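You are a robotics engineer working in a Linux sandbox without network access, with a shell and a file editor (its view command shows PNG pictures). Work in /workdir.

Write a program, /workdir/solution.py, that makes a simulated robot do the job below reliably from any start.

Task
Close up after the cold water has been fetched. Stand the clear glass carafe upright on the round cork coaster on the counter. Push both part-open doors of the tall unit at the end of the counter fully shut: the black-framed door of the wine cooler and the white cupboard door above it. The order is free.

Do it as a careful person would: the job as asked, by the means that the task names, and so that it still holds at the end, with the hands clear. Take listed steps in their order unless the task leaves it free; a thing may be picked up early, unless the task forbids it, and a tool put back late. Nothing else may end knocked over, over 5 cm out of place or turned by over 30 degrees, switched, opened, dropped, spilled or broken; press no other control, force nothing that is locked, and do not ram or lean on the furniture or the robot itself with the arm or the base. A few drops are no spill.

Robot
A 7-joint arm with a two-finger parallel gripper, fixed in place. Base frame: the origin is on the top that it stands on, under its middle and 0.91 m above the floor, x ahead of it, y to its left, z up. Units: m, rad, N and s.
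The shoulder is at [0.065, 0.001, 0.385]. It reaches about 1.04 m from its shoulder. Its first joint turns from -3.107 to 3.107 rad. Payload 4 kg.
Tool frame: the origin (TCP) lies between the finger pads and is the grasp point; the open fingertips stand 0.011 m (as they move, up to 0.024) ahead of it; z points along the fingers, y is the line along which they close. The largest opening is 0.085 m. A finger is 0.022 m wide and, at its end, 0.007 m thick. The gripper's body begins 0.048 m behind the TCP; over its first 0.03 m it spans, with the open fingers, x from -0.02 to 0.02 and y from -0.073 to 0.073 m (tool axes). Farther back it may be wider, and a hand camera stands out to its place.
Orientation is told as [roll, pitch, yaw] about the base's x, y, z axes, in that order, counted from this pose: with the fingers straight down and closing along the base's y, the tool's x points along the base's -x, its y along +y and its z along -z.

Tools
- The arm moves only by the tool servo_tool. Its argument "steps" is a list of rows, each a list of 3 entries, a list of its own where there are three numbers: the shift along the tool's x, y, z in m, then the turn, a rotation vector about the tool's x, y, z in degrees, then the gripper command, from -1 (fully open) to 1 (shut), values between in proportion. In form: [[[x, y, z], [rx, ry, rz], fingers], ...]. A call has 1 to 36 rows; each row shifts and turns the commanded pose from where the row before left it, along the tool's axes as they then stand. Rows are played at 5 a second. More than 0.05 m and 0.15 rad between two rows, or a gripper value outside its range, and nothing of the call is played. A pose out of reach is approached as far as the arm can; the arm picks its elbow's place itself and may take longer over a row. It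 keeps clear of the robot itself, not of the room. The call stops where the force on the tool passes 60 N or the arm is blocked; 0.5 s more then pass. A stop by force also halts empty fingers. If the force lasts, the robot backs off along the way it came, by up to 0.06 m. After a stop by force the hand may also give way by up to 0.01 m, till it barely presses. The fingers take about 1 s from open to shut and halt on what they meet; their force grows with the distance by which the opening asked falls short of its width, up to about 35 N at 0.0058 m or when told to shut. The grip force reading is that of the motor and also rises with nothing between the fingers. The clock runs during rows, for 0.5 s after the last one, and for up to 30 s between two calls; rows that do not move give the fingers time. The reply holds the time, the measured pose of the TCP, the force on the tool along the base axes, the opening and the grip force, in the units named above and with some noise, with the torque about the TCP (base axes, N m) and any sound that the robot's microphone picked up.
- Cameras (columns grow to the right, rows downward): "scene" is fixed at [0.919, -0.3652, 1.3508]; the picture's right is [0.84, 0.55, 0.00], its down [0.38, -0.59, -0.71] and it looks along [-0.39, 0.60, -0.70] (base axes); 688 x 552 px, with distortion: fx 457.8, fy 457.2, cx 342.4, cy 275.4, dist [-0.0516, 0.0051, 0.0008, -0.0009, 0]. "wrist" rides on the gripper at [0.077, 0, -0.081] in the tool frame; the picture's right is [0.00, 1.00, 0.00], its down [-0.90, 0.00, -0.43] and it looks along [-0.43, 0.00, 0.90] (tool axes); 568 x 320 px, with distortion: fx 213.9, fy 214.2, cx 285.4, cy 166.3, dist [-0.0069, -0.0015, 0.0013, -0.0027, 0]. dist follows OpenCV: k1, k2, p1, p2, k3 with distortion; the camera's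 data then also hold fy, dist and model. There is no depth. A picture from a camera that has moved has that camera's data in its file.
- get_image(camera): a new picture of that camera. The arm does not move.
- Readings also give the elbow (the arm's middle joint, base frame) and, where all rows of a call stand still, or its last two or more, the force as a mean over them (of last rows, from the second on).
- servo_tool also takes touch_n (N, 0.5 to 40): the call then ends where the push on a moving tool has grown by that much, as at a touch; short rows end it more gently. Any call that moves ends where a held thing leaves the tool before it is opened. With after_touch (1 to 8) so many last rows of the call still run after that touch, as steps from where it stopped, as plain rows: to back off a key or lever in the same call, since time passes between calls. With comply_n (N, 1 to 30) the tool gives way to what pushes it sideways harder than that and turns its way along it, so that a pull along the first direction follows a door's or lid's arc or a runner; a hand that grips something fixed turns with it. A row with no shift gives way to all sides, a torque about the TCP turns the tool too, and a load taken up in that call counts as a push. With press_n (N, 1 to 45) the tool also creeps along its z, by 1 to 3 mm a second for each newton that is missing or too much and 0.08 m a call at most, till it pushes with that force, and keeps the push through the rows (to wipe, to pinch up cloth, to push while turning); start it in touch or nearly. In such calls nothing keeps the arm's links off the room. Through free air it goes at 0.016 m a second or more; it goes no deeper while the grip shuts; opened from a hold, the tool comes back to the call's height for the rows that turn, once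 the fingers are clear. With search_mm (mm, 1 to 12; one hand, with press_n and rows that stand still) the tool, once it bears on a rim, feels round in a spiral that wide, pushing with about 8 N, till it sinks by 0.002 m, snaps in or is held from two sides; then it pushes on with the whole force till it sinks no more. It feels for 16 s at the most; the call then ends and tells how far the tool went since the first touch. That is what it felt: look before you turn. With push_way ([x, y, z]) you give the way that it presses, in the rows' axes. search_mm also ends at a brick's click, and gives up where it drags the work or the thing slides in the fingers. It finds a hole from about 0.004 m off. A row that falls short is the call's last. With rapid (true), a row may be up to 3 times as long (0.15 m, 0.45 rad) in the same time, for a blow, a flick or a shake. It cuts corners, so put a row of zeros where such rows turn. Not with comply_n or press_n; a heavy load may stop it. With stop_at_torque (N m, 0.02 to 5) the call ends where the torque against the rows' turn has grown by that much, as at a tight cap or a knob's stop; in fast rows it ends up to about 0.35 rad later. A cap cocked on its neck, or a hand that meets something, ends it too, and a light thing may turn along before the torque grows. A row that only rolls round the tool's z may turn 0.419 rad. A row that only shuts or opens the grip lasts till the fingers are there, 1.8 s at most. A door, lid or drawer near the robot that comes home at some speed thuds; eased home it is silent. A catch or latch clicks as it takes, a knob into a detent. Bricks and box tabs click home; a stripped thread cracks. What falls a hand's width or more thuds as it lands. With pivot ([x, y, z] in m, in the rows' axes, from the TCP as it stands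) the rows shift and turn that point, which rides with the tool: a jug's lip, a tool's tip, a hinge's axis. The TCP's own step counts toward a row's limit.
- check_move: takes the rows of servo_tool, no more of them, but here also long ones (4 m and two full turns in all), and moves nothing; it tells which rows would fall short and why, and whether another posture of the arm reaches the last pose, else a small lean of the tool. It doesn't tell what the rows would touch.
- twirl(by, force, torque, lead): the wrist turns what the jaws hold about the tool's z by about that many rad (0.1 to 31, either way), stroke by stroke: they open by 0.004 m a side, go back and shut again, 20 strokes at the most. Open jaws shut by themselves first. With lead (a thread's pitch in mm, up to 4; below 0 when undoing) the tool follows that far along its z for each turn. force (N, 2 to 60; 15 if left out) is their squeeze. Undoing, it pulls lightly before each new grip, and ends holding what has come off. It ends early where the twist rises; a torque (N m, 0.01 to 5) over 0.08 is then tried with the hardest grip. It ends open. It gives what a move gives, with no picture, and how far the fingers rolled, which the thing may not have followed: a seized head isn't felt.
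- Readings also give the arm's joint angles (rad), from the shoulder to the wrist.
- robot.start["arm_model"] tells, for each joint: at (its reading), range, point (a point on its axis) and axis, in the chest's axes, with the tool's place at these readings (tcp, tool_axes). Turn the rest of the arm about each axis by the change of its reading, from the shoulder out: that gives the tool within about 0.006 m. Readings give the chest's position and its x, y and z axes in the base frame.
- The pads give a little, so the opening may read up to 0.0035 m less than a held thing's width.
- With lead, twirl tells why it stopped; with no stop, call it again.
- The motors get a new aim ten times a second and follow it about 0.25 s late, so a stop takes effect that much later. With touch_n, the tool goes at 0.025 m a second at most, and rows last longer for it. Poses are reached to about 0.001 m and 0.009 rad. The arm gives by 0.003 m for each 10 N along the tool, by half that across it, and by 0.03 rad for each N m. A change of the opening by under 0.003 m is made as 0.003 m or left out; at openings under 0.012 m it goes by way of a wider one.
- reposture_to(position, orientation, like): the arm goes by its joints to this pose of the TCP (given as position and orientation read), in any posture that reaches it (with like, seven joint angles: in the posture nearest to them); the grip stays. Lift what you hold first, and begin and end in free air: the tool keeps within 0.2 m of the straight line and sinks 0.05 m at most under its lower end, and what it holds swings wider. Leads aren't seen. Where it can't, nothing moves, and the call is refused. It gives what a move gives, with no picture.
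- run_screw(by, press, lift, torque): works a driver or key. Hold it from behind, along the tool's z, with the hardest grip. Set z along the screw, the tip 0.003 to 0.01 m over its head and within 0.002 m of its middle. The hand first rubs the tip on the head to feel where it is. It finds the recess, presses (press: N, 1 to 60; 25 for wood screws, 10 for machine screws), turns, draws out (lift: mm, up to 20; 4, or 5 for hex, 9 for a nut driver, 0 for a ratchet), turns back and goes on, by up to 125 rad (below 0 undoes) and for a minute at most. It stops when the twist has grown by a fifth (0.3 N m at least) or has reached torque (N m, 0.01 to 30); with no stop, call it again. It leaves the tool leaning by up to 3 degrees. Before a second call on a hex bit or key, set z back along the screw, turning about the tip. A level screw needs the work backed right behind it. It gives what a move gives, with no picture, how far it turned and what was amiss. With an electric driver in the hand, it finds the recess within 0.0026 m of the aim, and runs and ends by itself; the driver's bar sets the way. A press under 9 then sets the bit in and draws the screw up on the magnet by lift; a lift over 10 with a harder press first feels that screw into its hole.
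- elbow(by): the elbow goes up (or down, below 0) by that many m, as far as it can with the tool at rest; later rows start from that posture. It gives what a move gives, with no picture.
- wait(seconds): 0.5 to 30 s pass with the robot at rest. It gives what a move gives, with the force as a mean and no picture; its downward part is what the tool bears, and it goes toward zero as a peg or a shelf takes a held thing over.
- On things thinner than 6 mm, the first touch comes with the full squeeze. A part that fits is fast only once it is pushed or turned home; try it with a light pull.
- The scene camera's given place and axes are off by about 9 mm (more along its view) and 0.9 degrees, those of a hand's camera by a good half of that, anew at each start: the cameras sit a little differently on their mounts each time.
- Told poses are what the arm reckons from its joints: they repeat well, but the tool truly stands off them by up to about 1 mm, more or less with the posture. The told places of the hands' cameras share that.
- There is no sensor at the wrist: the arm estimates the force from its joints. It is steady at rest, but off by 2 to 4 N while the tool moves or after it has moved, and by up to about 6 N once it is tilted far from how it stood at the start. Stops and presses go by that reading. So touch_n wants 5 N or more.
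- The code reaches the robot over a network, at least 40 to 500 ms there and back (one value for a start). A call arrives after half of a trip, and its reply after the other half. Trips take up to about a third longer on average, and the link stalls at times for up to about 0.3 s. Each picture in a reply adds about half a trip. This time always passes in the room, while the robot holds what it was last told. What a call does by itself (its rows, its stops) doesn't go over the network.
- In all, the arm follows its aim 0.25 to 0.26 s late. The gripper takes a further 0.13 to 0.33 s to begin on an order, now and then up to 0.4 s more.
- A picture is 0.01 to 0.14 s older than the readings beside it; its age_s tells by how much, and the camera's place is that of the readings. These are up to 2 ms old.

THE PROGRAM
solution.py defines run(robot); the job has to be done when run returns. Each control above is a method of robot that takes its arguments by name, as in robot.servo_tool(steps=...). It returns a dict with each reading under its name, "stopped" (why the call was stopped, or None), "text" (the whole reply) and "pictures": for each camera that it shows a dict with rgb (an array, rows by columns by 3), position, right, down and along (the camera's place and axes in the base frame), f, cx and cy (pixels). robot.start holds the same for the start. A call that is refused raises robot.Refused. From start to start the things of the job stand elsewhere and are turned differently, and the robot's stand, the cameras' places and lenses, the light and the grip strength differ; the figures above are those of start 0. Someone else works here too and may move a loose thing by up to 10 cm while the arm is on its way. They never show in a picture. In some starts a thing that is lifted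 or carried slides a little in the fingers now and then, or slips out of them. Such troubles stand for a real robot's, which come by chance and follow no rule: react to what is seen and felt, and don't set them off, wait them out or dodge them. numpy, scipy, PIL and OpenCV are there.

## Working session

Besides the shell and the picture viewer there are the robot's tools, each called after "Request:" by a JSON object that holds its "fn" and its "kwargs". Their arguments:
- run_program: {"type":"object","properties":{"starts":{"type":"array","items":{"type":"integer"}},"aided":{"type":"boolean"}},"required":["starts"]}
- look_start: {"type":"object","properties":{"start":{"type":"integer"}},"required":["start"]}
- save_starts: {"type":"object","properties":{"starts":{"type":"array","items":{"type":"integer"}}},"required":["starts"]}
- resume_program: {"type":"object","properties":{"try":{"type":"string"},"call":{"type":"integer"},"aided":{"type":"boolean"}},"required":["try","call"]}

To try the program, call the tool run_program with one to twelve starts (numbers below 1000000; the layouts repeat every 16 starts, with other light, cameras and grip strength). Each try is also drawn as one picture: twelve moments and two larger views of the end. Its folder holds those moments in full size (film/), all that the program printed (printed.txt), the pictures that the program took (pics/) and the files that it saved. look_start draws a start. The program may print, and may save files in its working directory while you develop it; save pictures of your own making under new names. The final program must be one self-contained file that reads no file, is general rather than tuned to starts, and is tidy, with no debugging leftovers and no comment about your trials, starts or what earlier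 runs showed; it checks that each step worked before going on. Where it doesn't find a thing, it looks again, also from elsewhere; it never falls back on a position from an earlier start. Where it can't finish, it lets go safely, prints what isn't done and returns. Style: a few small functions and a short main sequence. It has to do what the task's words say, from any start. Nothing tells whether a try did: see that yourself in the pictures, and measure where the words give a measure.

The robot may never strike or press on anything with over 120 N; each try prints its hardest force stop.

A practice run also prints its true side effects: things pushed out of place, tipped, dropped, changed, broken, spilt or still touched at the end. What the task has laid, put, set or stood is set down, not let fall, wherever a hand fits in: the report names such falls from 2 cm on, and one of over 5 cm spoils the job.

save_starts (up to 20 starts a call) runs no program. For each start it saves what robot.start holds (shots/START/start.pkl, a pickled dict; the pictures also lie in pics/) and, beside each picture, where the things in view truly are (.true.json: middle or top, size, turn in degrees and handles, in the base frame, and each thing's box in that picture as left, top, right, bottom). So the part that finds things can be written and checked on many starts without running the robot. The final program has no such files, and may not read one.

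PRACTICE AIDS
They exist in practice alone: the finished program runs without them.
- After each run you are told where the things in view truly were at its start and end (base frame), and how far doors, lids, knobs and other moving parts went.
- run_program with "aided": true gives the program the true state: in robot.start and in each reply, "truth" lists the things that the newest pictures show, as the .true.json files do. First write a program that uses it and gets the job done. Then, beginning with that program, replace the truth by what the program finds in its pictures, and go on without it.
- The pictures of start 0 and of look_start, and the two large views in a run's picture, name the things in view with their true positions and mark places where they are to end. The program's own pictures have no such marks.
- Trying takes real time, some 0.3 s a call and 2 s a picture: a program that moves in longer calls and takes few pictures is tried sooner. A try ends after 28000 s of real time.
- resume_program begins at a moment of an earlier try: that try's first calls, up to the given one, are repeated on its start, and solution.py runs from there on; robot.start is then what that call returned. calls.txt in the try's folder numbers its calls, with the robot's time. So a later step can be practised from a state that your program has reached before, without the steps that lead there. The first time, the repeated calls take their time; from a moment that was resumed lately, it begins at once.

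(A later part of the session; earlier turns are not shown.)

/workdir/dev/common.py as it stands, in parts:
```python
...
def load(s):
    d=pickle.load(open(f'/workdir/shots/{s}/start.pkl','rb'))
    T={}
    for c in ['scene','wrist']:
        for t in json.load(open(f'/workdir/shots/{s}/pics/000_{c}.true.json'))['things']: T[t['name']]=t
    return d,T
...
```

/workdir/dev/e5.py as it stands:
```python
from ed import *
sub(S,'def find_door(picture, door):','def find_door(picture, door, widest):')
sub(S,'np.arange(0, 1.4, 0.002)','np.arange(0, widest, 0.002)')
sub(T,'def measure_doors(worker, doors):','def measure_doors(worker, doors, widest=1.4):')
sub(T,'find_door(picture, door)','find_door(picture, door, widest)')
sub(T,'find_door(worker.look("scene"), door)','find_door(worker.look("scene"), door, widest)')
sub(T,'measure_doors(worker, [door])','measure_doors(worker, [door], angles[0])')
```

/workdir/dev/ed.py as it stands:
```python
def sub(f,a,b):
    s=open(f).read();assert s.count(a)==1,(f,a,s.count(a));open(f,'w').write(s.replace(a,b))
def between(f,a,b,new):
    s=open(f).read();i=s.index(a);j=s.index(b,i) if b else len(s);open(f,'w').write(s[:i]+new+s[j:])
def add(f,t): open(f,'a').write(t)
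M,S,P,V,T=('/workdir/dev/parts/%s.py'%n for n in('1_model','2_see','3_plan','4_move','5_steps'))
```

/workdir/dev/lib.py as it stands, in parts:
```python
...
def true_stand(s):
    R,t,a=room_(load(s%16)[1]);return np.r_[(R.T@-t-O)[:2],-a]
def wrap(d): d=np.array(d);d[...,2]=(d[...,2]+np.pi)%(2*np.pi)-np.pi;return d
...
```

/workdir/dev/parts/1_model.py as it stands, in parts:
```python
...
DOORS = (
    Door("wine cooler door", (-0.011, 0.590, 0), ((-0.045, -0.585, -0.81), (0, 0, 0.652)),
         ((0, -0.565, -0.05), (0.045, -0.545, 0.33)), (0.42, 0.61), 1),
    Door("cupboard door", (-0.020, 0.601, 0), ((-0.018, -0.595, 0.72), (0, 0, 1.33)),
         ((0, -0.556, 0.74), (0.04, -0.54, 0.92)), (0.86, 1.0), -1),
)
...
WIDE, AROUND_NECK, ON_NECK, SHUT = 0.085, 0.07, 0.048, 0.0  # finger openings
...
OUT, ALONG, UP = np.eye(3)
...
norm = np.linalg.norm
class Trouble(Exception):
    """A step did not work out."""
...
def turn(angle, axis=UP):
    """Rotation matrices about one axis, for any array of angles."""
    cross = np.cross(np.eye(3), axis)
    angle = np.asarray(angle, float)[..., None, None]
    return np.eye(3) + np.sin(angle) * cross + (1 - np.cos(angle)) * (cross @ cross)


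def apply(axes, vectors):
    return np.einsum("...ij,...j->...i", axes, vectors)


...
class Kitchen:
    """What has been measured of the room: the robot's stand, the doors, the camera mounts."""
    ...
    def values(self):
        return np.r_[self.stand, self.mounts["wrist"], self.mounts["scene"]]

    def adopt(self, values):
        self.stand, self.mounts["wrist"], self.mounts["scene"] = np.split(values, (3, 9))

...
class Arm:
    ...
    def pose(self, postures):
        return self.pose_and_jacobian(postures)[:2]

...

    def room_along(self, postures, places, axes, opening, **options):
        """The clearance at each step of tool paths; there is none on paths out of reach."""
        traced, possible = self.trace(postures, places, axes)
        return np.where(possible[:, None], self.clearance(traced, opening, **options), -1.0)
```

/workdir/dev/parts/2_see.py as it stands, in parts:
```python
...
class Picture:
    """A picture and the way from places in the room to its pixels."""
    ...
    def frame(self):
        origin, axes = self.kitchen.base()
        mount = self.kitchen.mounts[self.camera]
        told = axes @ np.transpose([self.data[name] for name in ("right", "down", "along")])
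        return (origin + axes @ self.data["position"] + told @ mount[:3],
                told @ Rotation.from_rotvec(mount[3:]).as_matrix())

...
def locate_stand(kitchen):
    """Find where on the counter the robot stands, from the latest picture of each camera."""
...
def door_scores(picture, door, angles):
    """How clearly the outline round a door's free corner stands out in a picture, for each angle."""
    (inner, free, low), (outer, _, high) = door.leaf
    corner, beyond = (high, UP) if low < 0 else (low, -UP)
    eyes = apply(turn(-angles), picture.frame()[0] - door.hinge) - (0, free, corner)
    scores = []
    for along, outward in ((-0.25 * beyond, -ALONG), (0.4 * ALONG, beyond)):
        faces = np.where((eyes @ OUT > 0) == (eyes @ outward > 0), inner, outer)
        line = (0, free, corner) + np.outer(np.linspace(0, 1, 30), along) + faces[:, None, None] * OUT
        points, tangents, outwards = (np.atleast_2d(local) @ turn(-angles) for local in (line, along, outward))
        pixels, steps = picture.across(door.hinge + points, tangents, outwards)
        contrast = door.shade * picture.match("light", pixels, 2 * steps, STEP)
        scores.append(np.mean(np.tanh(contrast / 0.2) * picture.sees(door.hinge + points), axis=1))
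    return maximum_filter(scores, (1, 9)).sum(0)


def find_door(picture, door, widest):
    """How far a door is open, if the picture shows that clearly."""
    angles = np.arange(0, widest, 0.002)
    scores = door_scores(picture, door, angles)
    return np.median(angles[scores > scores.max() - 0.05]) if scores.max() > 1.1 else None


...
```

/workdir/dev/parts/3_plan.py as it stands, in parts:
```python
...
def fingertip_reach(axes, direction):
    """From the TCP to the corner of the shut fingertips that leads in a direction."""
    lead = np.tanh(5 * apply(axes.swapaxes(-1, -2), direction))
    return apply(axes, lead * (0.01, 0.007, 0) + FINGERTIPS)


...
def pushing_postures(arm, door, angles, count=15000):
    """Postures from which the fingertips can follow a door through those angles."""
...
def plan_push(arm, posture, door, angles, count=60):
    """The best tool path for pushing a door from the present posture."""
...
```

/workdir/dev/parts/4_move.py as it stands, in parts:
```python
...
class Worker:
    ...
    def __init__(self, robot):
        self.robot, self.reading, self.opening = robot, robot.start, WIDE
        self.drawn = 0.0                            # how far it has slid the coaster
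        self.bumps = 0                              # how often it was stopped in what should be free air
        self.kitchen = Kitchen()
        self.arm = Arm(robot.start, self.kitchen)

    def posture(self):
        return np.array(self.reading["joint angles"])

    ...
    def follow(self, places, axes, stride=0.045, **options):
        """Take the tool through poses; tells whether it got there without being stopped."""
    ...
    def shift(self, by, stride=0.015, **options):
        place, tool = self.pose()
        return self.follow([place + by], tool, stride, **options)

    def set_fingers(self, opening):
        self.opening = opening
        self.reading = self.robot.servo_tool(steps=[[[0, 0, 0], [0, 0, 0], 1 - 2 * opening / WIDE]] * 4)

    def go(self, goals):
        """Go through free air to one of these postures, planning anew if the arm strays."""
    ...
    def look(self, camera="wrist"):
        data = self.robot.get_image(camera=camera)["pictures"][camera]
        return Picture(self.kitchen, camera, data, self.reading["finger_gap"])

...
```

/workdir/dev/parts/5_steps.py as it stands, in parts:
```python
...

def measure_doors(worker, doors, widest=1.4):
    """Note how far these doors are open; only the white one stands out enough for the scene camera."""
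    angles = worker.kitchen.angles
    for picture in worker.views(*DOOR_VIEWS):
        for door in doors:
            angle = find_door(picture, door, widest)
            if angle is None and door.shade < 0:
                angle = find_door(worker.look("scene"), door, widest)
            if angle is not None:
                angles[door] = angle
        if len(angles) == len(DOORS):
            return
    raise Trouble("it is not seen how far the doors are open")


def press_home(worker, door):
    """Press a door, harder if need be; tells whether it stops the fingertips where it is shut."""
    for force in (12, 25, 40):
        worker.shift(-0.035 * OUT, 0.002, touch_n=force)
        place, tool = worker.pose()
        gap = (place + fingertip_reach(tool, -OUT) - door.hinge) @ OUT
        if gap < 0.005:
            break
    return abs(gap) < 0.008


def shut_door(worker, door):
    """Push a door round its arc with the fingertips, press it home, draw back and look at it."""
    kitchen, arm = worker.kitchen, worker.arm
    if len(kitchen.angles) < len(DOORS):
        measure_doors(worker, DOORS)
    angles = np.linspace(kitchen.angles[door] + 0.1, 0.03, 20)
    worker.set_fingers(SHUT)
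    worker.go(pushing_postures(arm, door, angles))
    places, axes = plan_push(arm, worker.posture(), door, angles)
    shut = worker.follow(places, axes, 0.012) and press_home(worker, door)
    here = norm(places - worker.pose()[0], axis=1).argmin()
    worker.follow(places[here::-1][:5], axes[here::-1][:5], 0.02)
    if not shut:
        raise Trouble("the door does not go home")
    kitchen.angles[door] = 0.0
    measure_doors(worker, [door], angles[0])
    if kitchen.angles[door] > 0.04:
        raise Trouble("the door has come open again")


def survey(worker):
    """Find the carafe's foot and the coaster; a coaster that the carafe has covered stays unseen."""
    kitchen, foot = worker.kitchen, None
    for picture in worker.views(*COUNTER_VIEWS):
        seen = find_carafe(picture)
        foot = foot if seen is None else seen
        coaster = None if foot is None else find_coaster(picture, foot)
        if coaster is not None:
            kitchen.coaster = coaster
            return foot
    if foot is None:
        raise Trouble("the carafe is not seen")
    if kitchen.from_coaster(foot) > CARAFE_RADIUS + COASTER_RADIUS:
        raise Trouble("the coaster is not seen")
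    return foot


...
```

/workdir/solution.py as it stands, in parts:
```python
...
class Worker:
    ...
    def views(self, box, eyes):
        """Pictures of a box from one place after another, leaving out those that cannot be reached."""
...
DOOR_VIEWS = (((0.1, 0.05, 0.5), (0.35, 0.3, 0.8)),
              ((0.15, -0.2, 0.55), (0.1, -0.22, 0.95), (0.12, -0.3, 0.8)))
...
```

View /workdir/dev/z.png

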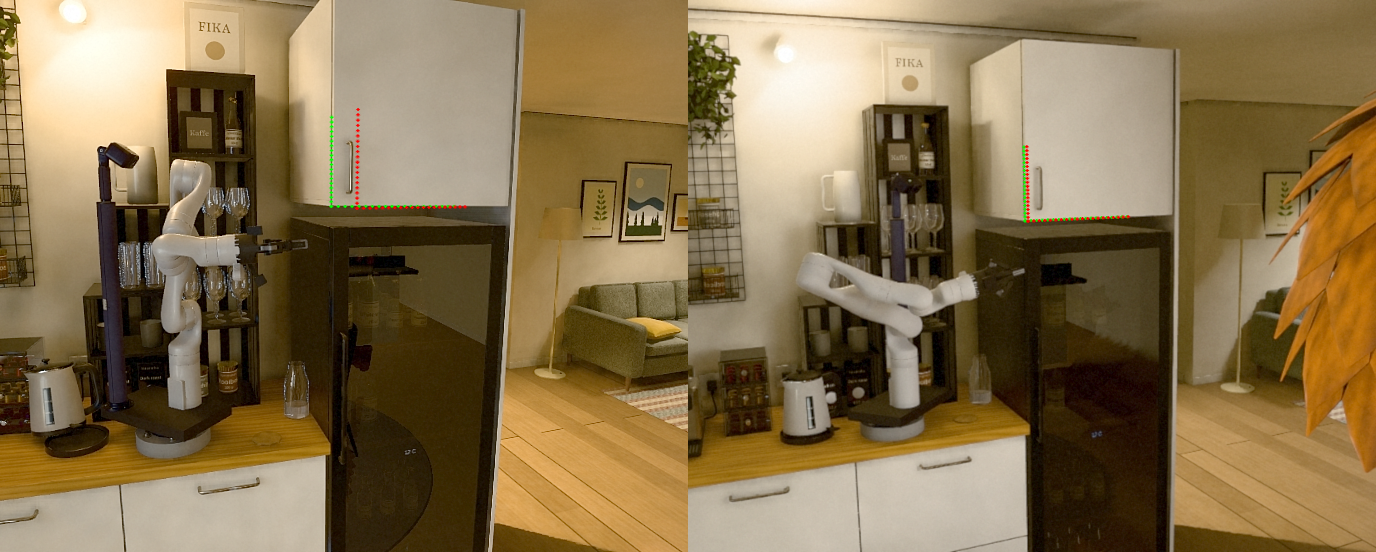

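```bash
cd /workdir/dev; export OMP_NUM_THREADS=1; cat > e6.py <<'E'
from ed import *
sub(S,'def find_door(picture, door, widest):','def find_door(picture, door):')
sub(S,'np.arange(0, widest, 0.002)','np.arange(0, 1.4, 0.002)')
sub(T,'def measure_doors(worker, doors, widest=1.4):','def measure_doors(worker, doors):')
sub(T,'find_door(picture, door, widest)','find_door(picture, door)')
sub(T,'find_door(worker.look("scene"), door, widest)','find_door(worker.look("scene"), door)')
between(T,'def press_home','def survey','''def press_home(worker, door):
    """Press a door, harder until its catch has clicked; tells whether it is felt where it is shut."""
    for force in (12, 25, 40):
        worker.shift(-0.035 * OUT, 0.002, touch_n=force)
        place, tool = worker.pose()
        gap = (place + fingertip_reach(tool, -OUT) - door.hinge) @ OUT
        if worker.clicked and gap < 0.006:
            break
    return abs(gap) < (0.012 if worker.clicked else 0.008)


def shut_door(worker, door):
    """Push a door round its arc with the fingertips, press it home and draw back."""
    kitchen, arm = worker.kitchen, worker.arm
    if len(kitchen.angles) < len(DOORS):
        measure_doors(worker, DOORS)
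    angles = np.linspace(kitchen.angles[door] + 0.1, 0.03, 20)
    worker.set_fingers(SHUT)
    worker.go(pushing_postures(arm, door, angles))
    places, axes = plan_push(arm, worker.posture(), door, angles)
    worker.clicked = False
    shut = worker.follow(places, axes, 0.012) and press_home(worker, door)
    here = norm(places - worker.pose()[0], axis=1).argmin()
    back = np.arange(here, -1, -1)[:5 if shut else None]
    worker.follow(places[back], axes[back], 0.02)
    if not shut:
        measure_doors(worker, [door])
        raise Trouble("the door does not go home")
    kitchen.angles[door] = 0.0


''')
sub(V,'''        self.kitchen = Kitchen()
''','''        self.clicked = False                        # whether it has heard a catch take
        self.kitchen = Kitchen()
''')
sub(V,'''**options)
            if self.reading["stopped"]:
                return False''','''**options)
            self.clicked |= "click" in str(self.reading.get("heard"))
            if self.reading["stopped"]:
                return False''')
E
python e6.py; cat > t8.py <<'E'
from lib import *
A=np.arange(0,1.4,.002);R={}
for s in range(int(sys.argv[1]),96,2):
    st=pickle.load(open('/workdir/shots/%d/start.pkl'%s,'rb'));k=Kitchen();k.pictures=[Picture(k,c,st['pictures'][c],.085) for c in('scene','wrist')]
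    n=locate_stand(k);x=door_scores(k.pictures[0],DOORS[1],A);near=abs(A-.436)<.07
    R[s]=(n,wrap(k.stand-true_stand(s)),x,k.values())
pickle.dump(R,open('d%s.pkl'%sys.argv[1],'wb'))
E
(timeout 570 python t8.py 0 & timeout 570 python t8.py 1; wait); cat > t9.py <<'E'
from lib import *
A=np.arange(0,1.4,.002);R={**pickle.load(open('d0.pkl','rb')),**pickle.load(open('d1.pkl','rb'))};near=abs(A-.436)<.08
L=sorted((x[near].max()-x[~near].max(),s,n,x[near].max(),np.degrees(A[~near][x[~near].argmax()]),np.degrees(np.median(A[x>x.max()-.05]))) for s,(n,e,x,v) in R.items())
print(np.array(L[:12]));print(np.percentile([l[5] for l in L],[0,5,95,100]),np.percentile([l[2] for l in L],[0,5,50]),np.abs([e for n,e,x,v in R.values()]).max(0))
E
python t9.py
```

```text
[[  0.1    41.    197.      1.793  62.567  25.497]
 [  0.299  77.    157.      1.73   58.098  25.84 ]
 [  0.302  54.    171.      1.811  60.848  25.783]
 [  0.371  73.    136.      1.043  11.115  25.153]
 [  0.416  27.    201.      1.881  65.89   25.038]
 [  0.446  37.    215.      1.91   48.243  24.637]
 [  0.459  67.    193.      1.805  34.836  26.7  ]
 [  0.522  11.    186.      1.724  58.442  24.007]
 [  0.523  20.    186.      1.902  61.765  24.637]
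 [  0.543  39.    169.      1.937  46.753  24.866]
 [  0.587  29.    227.      1.85   51.108  24.752]
 [  0.621  59.    192.      1.854  60.046  24.866]]
[24.007 24.451 25.497 26.7  ] [130.  141.  189.5] [0.013 0.017 0.019]
```

```bash
cd /workdir/dev; export OMP_NUM_THREADS=1; cat > e7.py <<'E'
from ed import *
sub(S,'''    eyes = apply(turn(-angles), picture.frame()[0] - door.hinge) - (0, free, corner)
''','''    eyes = apply(turn(-angles), picture.frame()[0] - door.hinge)
    edge_on = abs(eyes @ OUT) < 0.06 * abs(eyes @ ALONG)
    eyes -= (0, free, corner)
''')
sub(S,'return maximum_filter(scores, (1, 9)).sum(0)','return maximum_filter(scores, (1, 9)).sum(0) * ~edge_on')
E
python e7.py; cat > t9.py <<'E'
from lib import *
A=np.arange(0,1.4,.002);R={**pickle.load(open('d0.pkl','rb')),**pickle.load(open('d1.pkl','rb'))};near=abs(A-.436)<.08;L=[]
for s,(n,e,x,v) in R.items():
    st=pickle.load(open('/workdir/shots/%d/start.pkl'%s,'rb'));k=Kitchen();k.adopt(v);p=Picture(k,'scene',st['pictures']['scene'],0);x=door_scores(p,DOORS[1],A);d=p.frame()[0]-DOORS[1].hinge
    L.append((x[near].max()-x[~near].max(),s,n,x[near].max(),np.degrees(A[~near][x[~near].argmax()]),np.degrees(np.median(A[x>x.max()-.05])),np.degrees(np.arctan2(d[0],-d[1])),d[2]))
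L=np.array(sorted(L));print(L[:10]);print(np.percentile(L[:,5:],[0,5,95,100],axis=0));print(np.sort(L[:,3])[:8],np.sort(L[:,3]-L[:,0])[-8:])
E
python t9.py
```

```text
[[ -0.804  70.    154.      0.     32.544  32.716  24.49    1.164]
 [ -0.707  49.    175.     -0.     34.721  34.091  26.188   1.169]
 [ -0.7    13.    168.     -0.     33.805  34.32   25.679   1.283]
 [ -0.522  78.    174.      0.15   33.461  33.747  23.359   1.321]
 [ -0.51   55.    131.      0.34   34.836  34.263  26.851   1.175]
 [ -0.504  48.    166.      0.072  33.117  33.461  23.919   1.214]
 [ -0.376  95.    175.      0.199  51.337  50.936  26.663   1.082]
 [ -0.376  72.    175.      0.233  32.888  32.945  23.528   1.221]
 [ -0.316  18.    159.      0.24   32.888  32.945  23.493   1.22 ]
 [ -0.092  84.    145.      0.461  10.084  10.313  23.194   1.238]]
[[10.313 13.57   0.764]
 [24.437 14.831  1.034]
 [33.532 60.71   1.332]
 [50.936 63.922  1.352]]
[ 0.    -0.    -0.     0.072  0.15   0.199  0.233  0.24 ] [0.826 0.851 0.86  0.944 1.102 1.174 1.347 1.368]
```

```bash
cd /workdir/dev; export OMP_NUM_THREADS=1; cat > e8.py <<'E'
from ed import *
sub(S,'''    eyes = apply(turn(-angles), picture.frame()[0] - door.hinge)
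    edge_on = abs(eyes @ OUT) < 0.06 * abs(eyes @ ALONG)
    eyes -= (0, free, corner)
''','''    eyes = apply(turn(-angles), picture.frame()[0] - door.hinge) - (0, free, corner)
''')
sub(S,'return maximum_filter(scores, (1, 9)).sum(0) * ~edge_on','return maximum_filter(scores, (1, 9)).sum(0)')
E
python e8.py; cat > t7.py <<'E'
from lib import *
A=np.arange(0,1.4,.002);L=[]
for r in sorted(glob.glob('../runs/*/notes.pkl')):
    r=r[:-10];st,log=pickle.load(open(r+'/log.pkl','rb'));N=pickle.load(open(r+'/notes.pkl','rb'))
    i=[i for i,(t,n,kw,o) in enumerate(log) if n=='get_image' and kw['camera']=='wrist' and t=='measure_doors'][0]
    k=Kitchen();k.adopt([n for n in N if n[0]>i][0][2]);W=Picture(k,'wrist',log[i][3]['pictures']['wrist'],.085);S=Picture(k,'scene',st['pictures']['scene'],0);o=[]
    for d,a in zip(DOORS,(.61,.436)):
        near=abs(A-a)<.08;w,s=door_scores(W,d,A),door_scores(S,d,A)
        o.append([[x[near].max(),x[~near].max(),x[near].max()-x[~near].max(),np.degrees(np.median(A[x>x.max()-.05])-a)] for x in(w,s,w+s,w+.5*s,w+.5*maximum_filter(s,21))])
    L.append(o)
L=np.array(L);print(len(L));np.set_printoptions(precision=2)
for d in(0,1):
    for j,n in enumerate(('w','s','w+s','w+.5s','w+.5ms')): print(d,n,'peak',np.percentile(L[:,d,j,0],[0,10,50]),'rival',np.percentile(L[:,d,j,1],[50,100]),'margin',np.percentile(L[:,d,j,2],[0,10,50]),'err',np.percentile(L[:,d,j,3],[0,100]))
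E
python t7.py
```

```text
41
0 w peak [1.24 1.34 1.59] rival [0.84 1.39] margin [0.39 0.46 0.71] err [-1.78  0.69]
0 s peak [0.09 0.24 0.45] rival [1.8  1.97] margin [-1.82 -1.62 -1.46] err [-4.18 29.91]
0 w+s peak [1.23 1.34 1.87] rival [1.86 2.21] margin [-0.98 -0.61 -0.11] err [-0.97 29.97]
0 w+.5s peak [1.28 1.33 1.75] rival [1.01 1.61] margin [0.05 0.32 0.73] err [-2.01  1.03]
0 w+.5ms peak [1.3  1.41 1.77] rival [1.06 1.61] margin [0.22 0.33 0.72] err [-3.44  0.69]
1 w peak [0.27 0.42 0.7 ] rival [0.36 0.75] margin [-0.23 -0.01  0.32] err [-24.75  33.29]
1 s peak [1.37 1.67 1.88] rival [1.06 1.49] margin [0.39 0.47 0.84] err [-0.69  1.38]
1 w+s peak [1.99 2.22 2.51] rival [1.24 1.78] margin [0.39 0.88 1.41] err [-1.03  0.34]
1 w+.5s peak [1.17 1.31 1.6 ] rival [0.69 1.07] margin [0.15 0.64 0.89] err [-1.2   0.23]
1 w+.5ms peak [1.22 1.31 1.6 ] rival [0.77 1.09] margin [0.15 0.62 0.94] err [-1.49  0.4 ]
```

```bash
cd /workdir/dev; export OMP_NUM_THREADS=1; cat > e9.py <<'E'
from ed import *
between(S,'def find_door','def silhouettes','''def find_door(pictures, door):
    """How far a door is open, if these pictures together show that clearly."""
    angles = np.arange(0, 1.4, 0.002)
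    scores = sum(door_scores(picture, door, angles) for picture in pictures) / np.sqrt(len(pictures))
    near_best = abs(angles - angles[scores.argmax()]) < 0.05
    return np.median(angles[near_best & (scores > scores.max() - 0.05)]) if scores.max() > 1.1 else None


''')
between(T,'def measure_doors','def press_home','''def measure_doors(worker, doors):
    """Note how far these doors are open; only the white one stands out enough for the scene camera."""
    pictures, angles = [], {}
    for picture in worker.views(*DOOR_VIEWS):
        pictures.append(picture)
        for door in doors:
            angle = find_door(pictures + [worker.look("scene")] if door.shade < 0 else pictures, door)
            if angle is not None:
                angles[door] = angle
        if len(angles) == len(doors):
            worker.kitchen.angles.update(angles)
            return
    raise Trouble("it is not seen how far the doors are open")


''')
E
python e9.py; cat parts/*.py > /tmp/s.py; awk 'length>110{print FNR": "length}' /tmp/s.py | wc -l;  awk 'length>100' /tmp/s.py | wc -l; python -m pyflakes /tmp/s.py 2>&1 | head; cat parts/*.py tail_spy.py > ../solution.py
```

```text
11
52
python3.13: No module named pyflakes
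```

Request:
{"fn": "run_program", "kwargs": {"starts": [73,41,127,128,129,130,131,136,140]}}

```text
start 73: the program ran to its end; ended at 240 s after 83 calls; force stops 0; side effects: none; picture: runs/023_start73/film.png
truly, at the start (base frame, m): soda carafe middle [0.197, 0.183, 0.093], turned 149.0 degrees; cork coaster middle [0.238, 0.076, 0.004], turned 40.0 degrees; high cupboard door middle [0.731, 0.382, 1.025], turned to 25.0 degrees (shut 0.0, open 100.0); wine cooler door middle [0.775, 0.358, -0.079], turned to 35.0 degrees (shut 0.0, open 105.0)
truly, at the end (base frame, m): soda carafe middle [0.237, 0.076, 0.1], turned 138.0 degrees; cork coaster middle [0.238, 0.076, 0.004], turned 40.0 degrees; high cupboard door middle [0.625, 0.454, 1.025], turned to -0.0 degrees (shut 0.0, open 100.0); wine cooler door middle [0.623, 0.446, -0.079], turned to -0.0 degrees (shut 0.0, open 105.0); wine glass middle [-0.014, 0.361, 0.392], turned 45.0 degrees; wine glass middle [-0.074, 0.301, 0.392], turned 45.0 degrees; wine glass middle [-0.134, 0.24, 0.392], turned 45.0 degrees; wine glass middle [-0.081, 0.428, 0.392], turned 45.0 degrees; wine glass middle [-0.141, 0.368, 0.392], turned 45.0 degrees; wine glass middle [-0.202, 0.308, 0.392], turned 45.0 degrees; wine glass middle [-0.014, 0.361, 0.682], turned 45.0 degrees; latte glass middle [-0.212, 0.156, 0.512], turned 45.0 degrees
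truly, parts that move: high cupboard door turns from 0 (shut) to 100 (open) degrees: 25 at the start, -0 to 25 on the way, -0 at the end; wine cooler door turns from 0 (shut) to 105 (open) degrees: 35 at the start, -0 to 35 on the way, -0 at the end
clock 239.5 cpu 53

start 41: the program ran to its end; ended at 251 s after 85 calls; force stops 0; side effects: none; picture: runs/023_start41/film.png
truly, at the start (base frame, m): soda carafe middle [0.197, 0.183, 0.093], turned 149.0 degrees; cork coaster middle [0.238, 0.076, 0.004], turned 40.0 degrees; high cupboard door middle [0.731, 0.382, 1.025], turned to 25.0 degrees (shut 0.0, open 100.0); wine cooler door middle [0.775, 0.358, -0.079], turned to 35.0 degrees (shut 0.0, open 105.0)
truly, at the end (base frame, m): soda carafe middle [0.237, 0.078, 0.1], turned 148.0 degrees; cork coaster middle [0.238, 0.076, 0.004], turned 40.0 degrees; high cupboard door middle [0.625, 0.454, 1.025], turned to -0.0 degrees (shut 0.0, open 100.0); wine cooler door middle [0.623, 0.446, -0.079], turned to -0.0 degrees (shut 0.0, open 105.0); wine glass middle [-0.014, 0.361, 0.392], turned 45.0 degrees; wine glass middle [-0.074, 0.301, 0.392], turned 45.0 degrees; wine glass middle [-0.134, 0.24, 0.392], turned 45.0 degrees; wine glass middle [-0.081, 0.428, 0.392], turned 45.0 degrees; wine glass middle [-0.141, 0.368, 0.392], turned 45.0 degrees
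truly, parts that move: high cupboard door turns from 0 (shut) to 100 (open) degrees: 25 at the start, -0 to 25 on the way, -0 at the end; wine cooler door turns from 0 (shut) to 105 (open) degrees: 35 at the start, -0 to 35 on the way, -0 at the end
clock 250.2 cpu 56

start 127: the program ran to its end; ended at 291 s after 98 calls; force stops 0; side effects: none; picture: runs/023_start127/film.png
truly, at the start (base frame, m): soda carafe middle [0.131, 0.334, 0.093], turned -160.0 degrees; cork coaster middle [0.263, 0.15, 0.004], turned 46.0 degrees; high cupboard door middle [0.731, 0.382, 1.025], turned to 25.0 degrees (shut 0.0, open 100.0); wine cooler door middle [0.775, 0.358, -0.079], turned to 35.0 degrees (shut 0.0, open 105.0)
truly, at the end (base frame, m): soda carafe middle [0.264, 0.15, 0.1], turned -168.0 degrees; cork coaster middle [0.263, 0.15, 0.004], turned 46.0 degrees; high cupboard door middle [0.625, 0.454, 1.025], turned to -0.0 degrees (shut 0.0, open 100.0); wine cooler door middle [0.623, 0.446, -0.079], turned to -0.0 degrees (shut 0.0, open 105.0); wine glass middle [-0.014, 0.361, 0.392], turned 45.0 degrees; wine glass middle [-0.074, 0.301, 0.392], turned 45.0 degrees; wine glass middle [-0.134, 0.24, 0.392], turned 45.0 degrees; wine glass middle [-0.081, 0.428, 0.392], turned 45.0 degrees; wine glass middle [-0.141, 0.368, 0.392], turned 45.0 degrees
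truly, parts that move: high cupboard door turns from 0 (shut) to 100 (open) degrees: 25 at the start, -0 to 25 on the way, -0 at the end; wine cooler door turns from 0 (shut) to 105 (open) degrees: 35 at the start, -0 to 35 on the way, -0 at the end
clock 290.6 cpu 51

start 128: the program ran to its end; ended at 289 s after 98 calls; force stops 0; side effects: none; picture: runs/023_start128/film.png
truly, at the start (base frame, m): soda carafe middle [0.187, 0.231, 0.093], turned -80.0 degrees; cork coaster middle [0.267, 0.264, 0.004], turned -9.0 degrees; high cupboard door middle [0.731, 0.382, 1.025], turned to 25.0 degrees (shut 0.0, open 100.0); wine cooler door middle [0.775, 0.358, -0.079], turned to 35.0 degrees (shut 0.0, open 105.0)
truly, at the end (base frame, m): soda carafe middle [0.267, 0.265, 0.1], turned -94.0 degrees; cork coaster middle [0.267, 0.264, 0.004], turned -9.0 degrees; high cupboard door middle [0.625, 0.454, 1.025], turned to -0.0 degrees (shut 0.0, open 100.0); wine cooler door middle [0.623, 0.446, -0.079], turned to -0.0 degrees (shut 0.0, open 105.0); wine glass middle [-0.014, 0.361, 0.392], turned 45.0 degrees; wine glass middle [-0.074, 0.301, 0.392], turned 45.0 degrees; wine glass middle [-0.134, 0.24, 0.392], turned 45.0 degrees; wine glass middle [-0.081, 0.428, 0.392], turned 45.0 degrees; wine glass middle [-0.141, 0.368, 0.392], turned 45.0 degrees; caddy lid middle [-0.034, 0.391, 0.109], turned 45.0 degrees; caddy lid middle [-0.097, 0.299, 0.109], turned 45.0 degrees; wine glass middle [-0.014, 0.361, 0.682], turned 45.0 degrees
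truly, parts that move: high cupboard door turns from 0 (shut) to 100 (open) degrees: 25 at the start, -0 to 25 on the way, -0 at the end; wine cooler door turns from 0 (shut) to 105 (open) degrees: 35 at the start, -0 to 35 on the way, -0 at the end
clock 288.6 cpu 67

start 129: the program ran to its end; ended at 293 s after 106 calls; force stops 0; side effects: none; picture: runs/023_start129/film.png
truly, at the start (base frame, m): soda carafe middle [0.333, -0.11, 0.093], turned 17.0 degrees; cork coaster middle [0.163, -0.191, 0.004], turned -18.0 degrees; high cupboard door middle [0.382, -0.731, 1.025], turned to 25.0 degrees (shut 0.0, open 100.0); wine cooler door middle [0.358, -0.775, -0.079], turned to 35.0 degrees (shut 0.0, open 105.0); red wine bottle middle [0.446, -0.345, 0.412], turned -41.0 degrees; wine glass middle [0.361, 0.014, 0.392], turned -45.0 degrees; wine glass middle [0.301, 0.074, 0.392], turned -45.0 degrees; white wine bottle middle [0.516, -0.414, 0.412], turned -35.0 degrees; wine glass middle [0.361, 0.014, 0.682], turned -45.0 degrees; white wine bottle middle [0.58, -0.346, 0.412], turned -39.0 degrees; wine glass middle [0.428, 0.081, 0.392], turned -45.0 degrees; wine glass middle [0.301, 0.074, 0.682], turned -45.0 degrees; wine glass middle [0.24, 0.134, 0.392], turned -45.0 degrees; wine glass middle [0.368, 0.141, 0.392], turned -45.0 degrees; white wine bottle middle [0.65, -0.28, 0.412], turned -43.0 degrees; wine glass middle [0.424, -0.342, 0.826], turned -55.0 degrees
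truly, at the end (base frame, m): soda carafe middle [0.162, -0.196, 0.1], turned 16.0 degrees; cork coaster middle [0.163, -0.191, 0.004], turned -18.0 degrees; high cupboard door middle [0.454, -0.625, 1.025], turned to -0.0 degrees (shut 0.0, open 100.0); wine cooler door middle [0.446, -0.623, -0.079], turned to -0.0 degrees (shut 0.0, open 105.0); wine glass middle [0.361, 0.014, 0.392], turned -45.0 degrees; wine glass middle [0.301, 0.074, 0.392], turned -45.0 degrees; wine glass middle [0.24, 0.134, 0.392], turned -45.0 degrees; wine glass middle [0.428, 0.081, 0.392], turned -45.0 degrees; wine glass middle [0.368, 0.141, 0.392], turned -45.0 degrees; caddy lid middle [0.374, 0.05, 0.109], turned -45.0 degrees; caddy lid middle [0.282, 0.114, 0.109], turned -45.0 degrees
truly, parts that move: high cupboard door turns from 0 (shut) to 100 (open) degrees: 25 at the start, -0 to 25 on the way, -0 at the end; wine cooler door turns from 0 (shut) to 105 (open) degrees: 35 at the start, -0 to 35 on the way, -0 at the end
clock 293.2 cpu 60

start 130: the program ran to its end; ended at 332 s after 116 calls; force stops 0; side effects: none; picture: runs/023_start130/film.png
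truly, at the start (base frame, m): soda carafe middle [0.037, 0.45, 0.093], turned 125.0 degrees; cork coaster middle [0.255, 0.222, 0.004], turned 42.0 degrees; high cupboard door middle [0.731, 0.382, 1.025], turned to 25.0 degrees (shut 0.0, open 100.0); wine cooler door middle [0.775, 0.358, -0.079], turned to 35.0 degrees (shut 0.0, open 105.0)
truly, at the end (base frame, m): soda carafe middle [0.25, 0.22, 0.1], turned 108.0 degrees; cork coaster middle [0.255, 0.222, 0.004], turned 42.0 degrees; high cupboard door middle [0.625, 0.454, 1.025], turned to -0.0 degrees (shut 0.0, open 100.0); wine cooler door middle [0.623, 0.446, -0.079], turned to -0.0 degrees (shut 0.0, open 105.0); wine glass middle [-0.014, 0.361, 0.392], turned 45.0 degrees; wine glass middle [-0.074, 0.301, 0.392], turned 45.0 degrees; wine glass middle [-0.134, 0.24, 0.392], turned 45.0 degrees; wine glass middle [-0.081, 0.428, 0.392], turned 45.0 degrees; wine glass middle [-0.141, 0.368, 0.392], turned 45.0 degrees; wine glass middle [-0.202, 0.308, 0.392], turned 45.0 degrees; wine glass middle [-0.014, 0.361, 0.682], turned 45.0 degrees; latte glass middle [-0.212, 0.156, 0.512], turned 45.0 degrees; wine glass middle [-0.074, 0.301, 0.682], turned 45.0 degrees
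truly, parts that move: high cupboard door turns from 0 (shut) to 100 (open) degrees: 25 at the start, -0 to 25 on the way, -0 at the end; wine cooler door turns from 0 (shut) to 105 (open) degrees: 35 at the start, -0 to 35 on the way, -0 at the end
clock 331.6 cpu 64

start 131: the program ran to its end; ended at 320 s after 109 calls; force stops 0; side effects: none; picture: runs/023_start131/film.png
truly, at the start (base frame, m): soda carafe middle [0.074, 0.429, 0.093], turned -122.0 degrees; cork coaster middle [0.199, 0.078, 0.004], turned 26.0 degrees; high cupboard door middle [0.731, 0.382, 1.025], turned to 25.0 degrees (shut 0.0, open 100.0); wine cooler door middle [0.775, 0.358, -0.079], turned to 35.0 degrees (shut 0.0, open 105.0)
truly, at the end (base frame, m): soda carafe middle [0.201, 0.076, 0.1], turned -123.0 degrees; cork coaster middle [0.199, 0.078, 0.004], turned 26.0 degrees; high cupboard door middle [0.625, 0.454, 1.025], turned to -0.0 degrees (shut 0.0, open 100.0); wine cooler door middle [0.623, 0.446, -0.079], turned to -0.0 degrees (shut 0.0, open 105.0); wine glass middle [-0.014, 0.361, 0.392], turned 45.0 degrees; wine glass middle [-0.074, 0.301, 0.392], turned 45.0 degrees; wine glass middle [-0.134, 0.24, 0.392], turned 45.0 degrees; wine glass middle [-0.081, 0.428, 0.392], turned 45.0 degrees; wine glass middle [-0.141, 0.368, 0.392], turned 45.0 degrees; caddy lid middle [-0.035, 0.39, 0.109], turned 45.0 degrees; caddy lid middle [-0.098, 0.298, 0.109], turned 45.0 degrees; wine glass middle [-0.202, 0.308, 0.392], turned 45.0 degrees; latte glass middle [-0.212, 0.156, 0.512], turned 45.0 degrees; wine glass middle [-0.014, 0.361, 0.682], turned 45.0 degrees; wine glass middle [-0.074, 0.301, 0.682], turned 45.0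 degrees
truly, parts that move: high cupboard door turns from 0 (shut) to 100 (open) degrees: 25 at the start, -0 to 25 on the way, -0 at the end; wine cooler door turns from 0 (shut) to 105 (open) degrees: 35 at the start, -0 to 35 on the way, -0 at the end; kettle switch turns from 0 (shut) to 14 (open) degrees: 0 at the start, 0 to 0 on the way, 0 at the end
clock 319.5 cpu 75

start 136: the program ran to its end; ended at 479 s after 173 calls; force stops 0; side effects: none; picture: runs/023_start136/film.png
truly, at the start (base frame, m): soda carafe middle [0.069, 0.268, 0.093], turned -45.0 degrees; cork coaster middle [0.323, 0.166, 0.004], turned -49.0 degrees; high cupboard door middle [0.731, 0.382, 1.025], turned to 25.0 degrees (shut 0.0, open 100.0); wine cooler door middle [0.775, 0.358, -0.079], turned to 35.0 degrees (shut 0.0, open 105.0)
truly, at the end (base frame, m): soda carafe middle [0.323, 0.166, 0.1], turned -64.0 degrees; cork coaster middle [0.323, 0.166, 0.004], turned -49.0 degrees; high cupboard door middle [0.625, 0.454, 1.025], turned to -0.0 degrees (shut 0.0, open 100.0); wine cooler door middle [0.623, 0.446, -0.079], turned to -0.0 degrees (shut 0.0, open 105.0); wine glass middle [-0.014, 0.361, 0.392], turned 45.0 degrees; wine glass middle [-0.074, 0.301, 0.392], turned 45.0 degrees; wine glass middle [-0.134, 0.24, 0.392], turned 45.0 degrees; wine glass middle [-0.081, 0.428, 0.392], turned 45.0 degrees; wine glass middle [-0.141, 0.368, 0.392], turned 45.0 degrees; wine glass middle [-0.014, 0.361, 0.682], turned 45.0 degrees; wine glass middle [-0.202, 0.308, 0.392], turned 45.0 degrees; wine glass middle [-0.074, 0.301, 0.682], turned 45.0 degrees; latte glass middle [-0.212, 0.156, 0.512], turned 45.0 degrees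; wine glass middle [-0.134, 0.24, 0.682], turned 45.0 degrees
truly, parts that move: high cupboard door turns from 0 (shut) to 100 (open) degrees: 25 at the start, -0 to 25 on the way, -0 at the end; wine cooler door turns from 0 (shut) to 105 (open) degrees: 35 at the start, -0 to 35 on the way, -0 at the end
! carry no clear way for the carafe
clock 478.9 cpu 101

start 140: the program ran to its end; ended at 500 s after 156 calls; force stops 0; side effects: none; picture: runs/023_start140/film.png
truly, at the start (base frame, m): soda carafe middle [-0.14, 0.257, 0.093], turned -13.0 degrees; cork coaster middle [0.102, 0.209, 0.004], turned -141.0 degrees; high cupboard door middle [0.247, 0.737, 1.025], turned to 25.0 degrees (shut 0.0, open 100.0); wine cooler door middle [0.295, 0.751, -0.079], turned to 35.0 degrees (shut 0.0, open 105.0)
truly, at the end (base frame, m): soda carafe middle [0.104, 0.261, 0.1], turned -72.0 degrees; cork coaster middle [0.101, 0.252, 0.004], turned -141.0 degrees; high cupboard door middle [0.121, 0.713, 1.025], turned to -0.0 degrees (shut 0.0, open 100.0); wine cooler door middle [0.126, 0.706, -0.079], turned to -0.0 degrees (shut 0.0, open 105.0); wine glass middle [-0.265, 0.195, 0.392], turned 90.0 degrees; wine glass middle [-0.265, 0.11, 0.392], turned 90.0 degrees; wine glass middle [-0.265, 0.025, 0.392], turned 90.0 degrees; wine glass middle [-0.36, 0.195, 0.392], turned 90.0 degrees; caddy lid middle [-0.26, 0.15, 0.109], turned 90.0 degrees
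truly, parts that move: high cupboard door turns from 0 (shut) to 100 (open) degrees: 25 at the start, -0 to 25 on the way, -0 at the end; wine cooler door turns from 0 (shut) to 105 (open) degrees: 35 at the start, -0 to 35 on the way, -0 at the end; kettle switch turns from 0 (shut) to 14 (open) degrees: 0 at the start, 0 to 0 on the way, 0 at the end; kettle lid turns from 0 (shut) to 82 (open) degrees: -0 at the start, -0 to -0 on the way, -0 at the end; upper right coffee drawer slides from 0 (shut) to 403 (open) mm: 0 at the start, 0 to 0 on the way, 0 at the end
! carry the carafe slipped
clock 498.9 cpu 92
```

```bash
cd /workdir/dev; export OMP_NUM_THREADS=1; python notes.py 023
```

```text
023_start127 L15 n176 st[0 -1 2] d33.9 d24.7 home0 home-1 C[-298 -129]0.70 o[-67 -166]0.77 P[-292 -128]0.85 P[-292 -128]0.82 let_go C[-69 -165]0.96 o0.21? C[-70 -165]1.20 o0.26? C[-70 -163]1.04 o0.27? | minroom 0.009 shut_door t291
023_start128 L0 n204 st[1 -2 -1] d35.1 d25.0 home3 r78(10s) home2 C[-181 -163]0.88 o[-146 -82]0.70 P[-180 -163]1.32 P[-179 -163]1.00 let_go C[-148 -82]1.03 o0.21? C[-149 -80]0.93 o0.17? C[-148 -80]1.23 o0.32? | minroom 0.011 press_home t289
023_start129 L1 n183 st[0 0 6] d32.8 d24.5 home-3 home-4 C[-309 -149]0.78 o[-128 -207]0.68 P[-310 -143]0.80 P[-311 -145]0.97 let_go C[-127 -203]1.43 o0.19? C[-127 -204]1.22 o0.30? C[-126 -205]1.38 o0.27? | minroom 0.007 shut_door t293
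023_start130 L2 n208 st[1 -2 4] d34.0 d24.5 home-1 home-1 C[-445 -115]0.76 o[-127 -122]0.58 r235 P[-440 -115]0.63 P[-440 -112]0.84 let_go C[-129 -124]1.01 o0.26? C[-130 -124]0.97 o0.15? C[-129 -124]0.91 o0.28? | minroom 0.001 carry t332
023_start131 L3 n200 st[1 0 3] d33.7 d24.6 home-1 home0 C[-400 -102]0.81 o[-62 -260]0.80 P[-402 -99]0.76 P[-402 -100]0.86 let_go C[-234 -145]0.78 o[-63 -261]0.77 P[-231 -145]1.09 P[-231 -145]0.95 let_go C[-63 -261]0.78 o0.07? C[-63 -261]0.86 o0.14? C[-62 -261]1.06 o0.19? | minroom 0.007 grip t320
023_start136 L8 n175 st[2 1 2] d33.8 d24.9 home1 home0 C[-301 -220]0.72 o[-37 -110]0.68 P[-290 -219]0.83 P[-290 -218]0.77 <<carry: no clear way for the carafe>> let_go C[-294 -216]0.83 o[-37 -112]0.70 P[-292 -222]0.59 P[-289 -221]0.54 let_go C[-214 -107]0.93 o[-36 -112]0.68 P[-211 -108]1.05 P[-211 -108]0.92 let_go C[-38 -111]0.99 o0.22? C[-39 -111]0.99 o0.15? C[-38 -110]0.88 o0.21? | minroom 0.014 shut_door t479
023_start140 L12 n216 r283(4s) r219 st[1 -2 1] d34.7 d24.7 home2 home2 C[-292 -149]0.74 o[-46 -198]0.43 draw_coaster C[-291 -148]0.68 o[-48 -156]0.57 P[-291 -149]0.79 P[-292 -150]0.86 <<carry: the carafe slipped>> let_go C[-172 -110]0.90 o[-48 -155]0.67 P[-172 -110]1.35 P[-172 -110]1.21 let_go C[-47 -148]0.89 o0.26? C[-46 -147]1.12 o0.13? C[-46 -148]1.05 o0.12? | minroom 0.008 press_home t499
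023_start41 L9 n194 st[0 -2 -2] d34.7 d25.0 home1 home0 C[-142 -188]0.87 o[-35 -236]0.63 P[-137 -190]0.80 P[-138 -190]0.77 let_go C[-38 -235]0.73 o0.04? C[-37 -235]1.22 o0.09? C[-37 -236]1.00 o0.30? | minroom 0.009 shut_door t250
023_start73 L9 n135 st[0 1 0] d34.1 d24.6 home0 home0 C[-142 -188]0.85 o[-35 -235]0.72 P[-140 -188]1.19 P[-139 -188]0.94 let_go C[-48 -248]0.59 o0.17? C[-37 -236]0.84 o0.36? C[-37 -235]1.18 o0.28? | minroom 0.010 press_home t240
```

View /workdir/runs/023_start140/film.png

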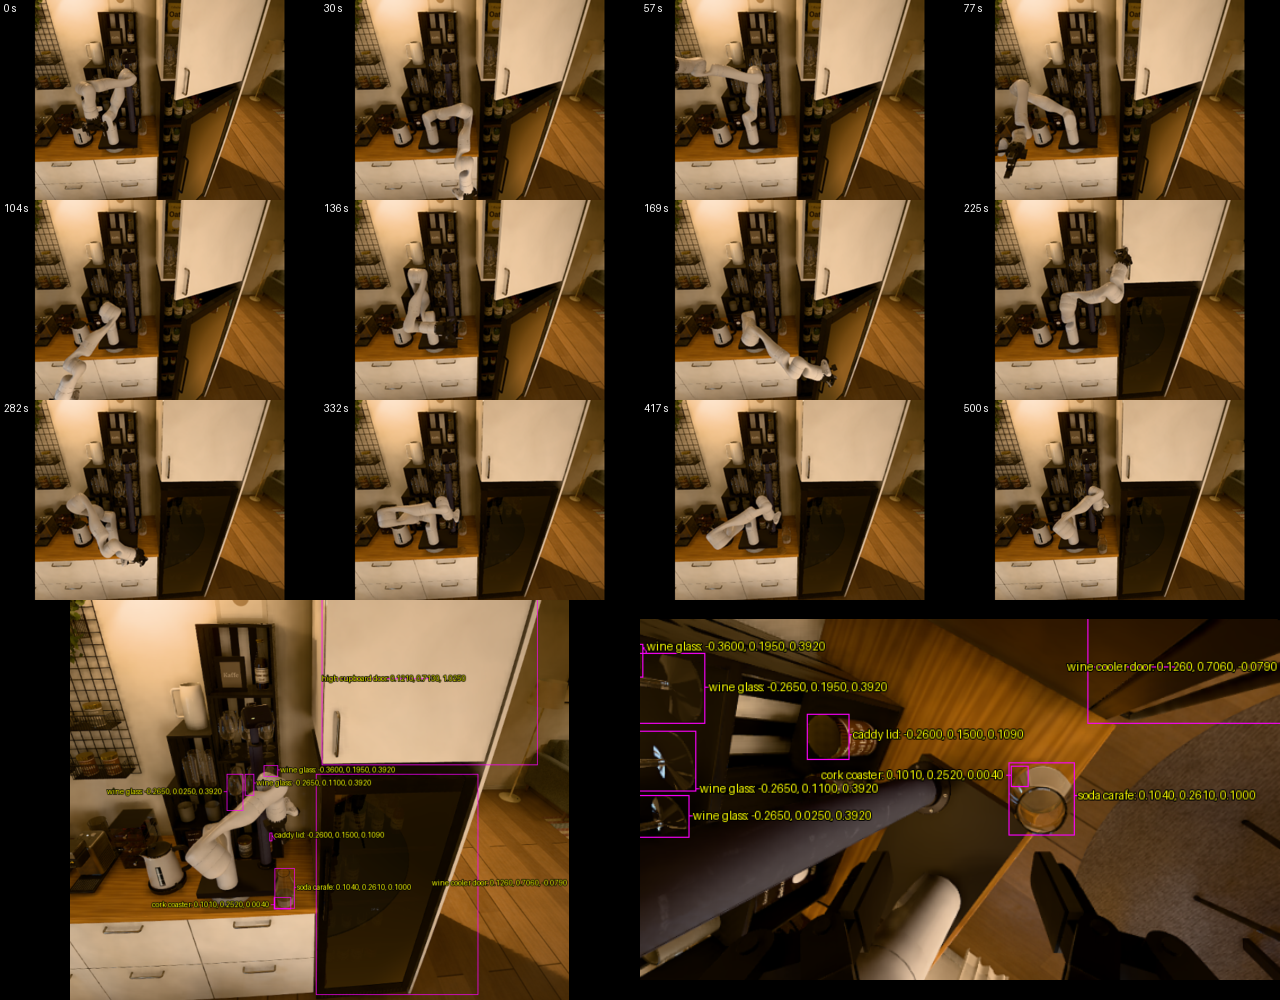

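```bash
cd /workdir/dev; cat parts/*.py > /tmp/s.py; awk 'length>108{print FNR": "$0}' /tmp/s.py; python - <<'E'
import ast,collections,re
s=open('/tmp/s.py').read();t=ast.parse(s)
loads=collections.Counter([n.id for n in ast.walk(t) if isinstance(n,ast.Name) and isinstance(n.ctx,ast.Load)]+[n.attr for n in ast.walk(t) if isinstance(n,ast.Attribute) and isinstance(n.ctx,ast.Load)])
for n in ast.walk(t):
    if isinstance(n,(ast.FunctionDef,ast.ClassDef)) and not loads[n.name]: print('unused def',n.name)
    if isinstance(n,ast.FunctionDef):
        L={m.id for m in ast.walk(n) if isinstance(m,ast.Name) and isinstance(m.ctx,ast.Load)}
        for v in {m.id for m in ast.walk(n) if isinstance(m,ast.Name) and isinstance(m.ctx,ast.Store)}|{a.arg for a in n.args.args}:
            if v not in L and v!='_': print('unused',n.name,v)
for n in t.body:
    if isinstance(n,ast.Assign):
        for m in ast.walk(n.targets[0]):
            if isinstance(m,ast.Name) and not loads[m.id]: print('unused const',m.id)
E
```

```text
312:         return map_coordinates(self.channels[channel].T, np.moveaxis(pixels, -1, 0), order=1, mode="nearest")
332:         sides = [picture.project((points + side * edge.brighter - (stands * (1, 1, 0))[..., None, :]) @ into_base + origin)
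344:     for start, end, outward in (((x1, y0), (x1, y1), OUT), ((x0, y1), (x1, y1), ALONG), ((x0, y0), (x1, y0), -ALONG)):
346:         found.append(Edge(origin + axes @ (*start, height), origin + axes @ (*end, height), axes @ outward, "wood"))
420:         points, tangents, outwards = (np.atleast_2d(local) @ turn(-angles) for local in (line, along, outward))
484:         inward, sideways = (picture.match(channel, pixels, width * way, STEP) for way in (steps, square_to(steps)))
619:     right, down, ahead = np.moveaxis(((points - places[:, None]) @ axes - CAMERA_PLACE) @ CAMERA_AXES, -1, 0)
668:     first = turn(heading) @ turn(rng.uniform(0.6, 1.8, count), ALONG) @ turn(rng.uniform(-np.pi, np.pi, count))
669:     places, axes = push_paths(door, angles, rng.uniform(*door.push_heights, count), first, swing_to_face(first))
694:     room = arm.room_along(postures, places[chosen], axes[chosen, None], SHUT, boxes=(carafe_box(foot),), tips=False)
709:     axes = turn(rng.uniform(-np.pi, np.pi, 20000)) @ turn(rng.uniform(-0.45, 1.57, 20000), ALONG) @ FINGERS_DOWN
736:                ((lifted, 0), (drawn, 0), (midway, 0.5), (above, 1), (goals, 1), (goals + HOVER_HEIGHT * UP, 1))]
737:     legs = [np.linspace(a, b, n + 1, axis=1)[:, 1:] for a, b, n in zip(corners, corners[1:], (8, 8, 8, 1, 3))]
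743:     wanted = np.minimum(glass[:, :1] + np.maximum(widening - widening[8], 0), glass[:, -1:] + widening[::-1])
788:         effort = norm(np.diff(places, axis=1), axis=2).sum(1) + 0.1 * norm(axes[:, -1] - axes[:, 0], axis=(1, 2))
unused def run
unused def __init__
unused def __init__
unused def __init__
unused def __init__
```

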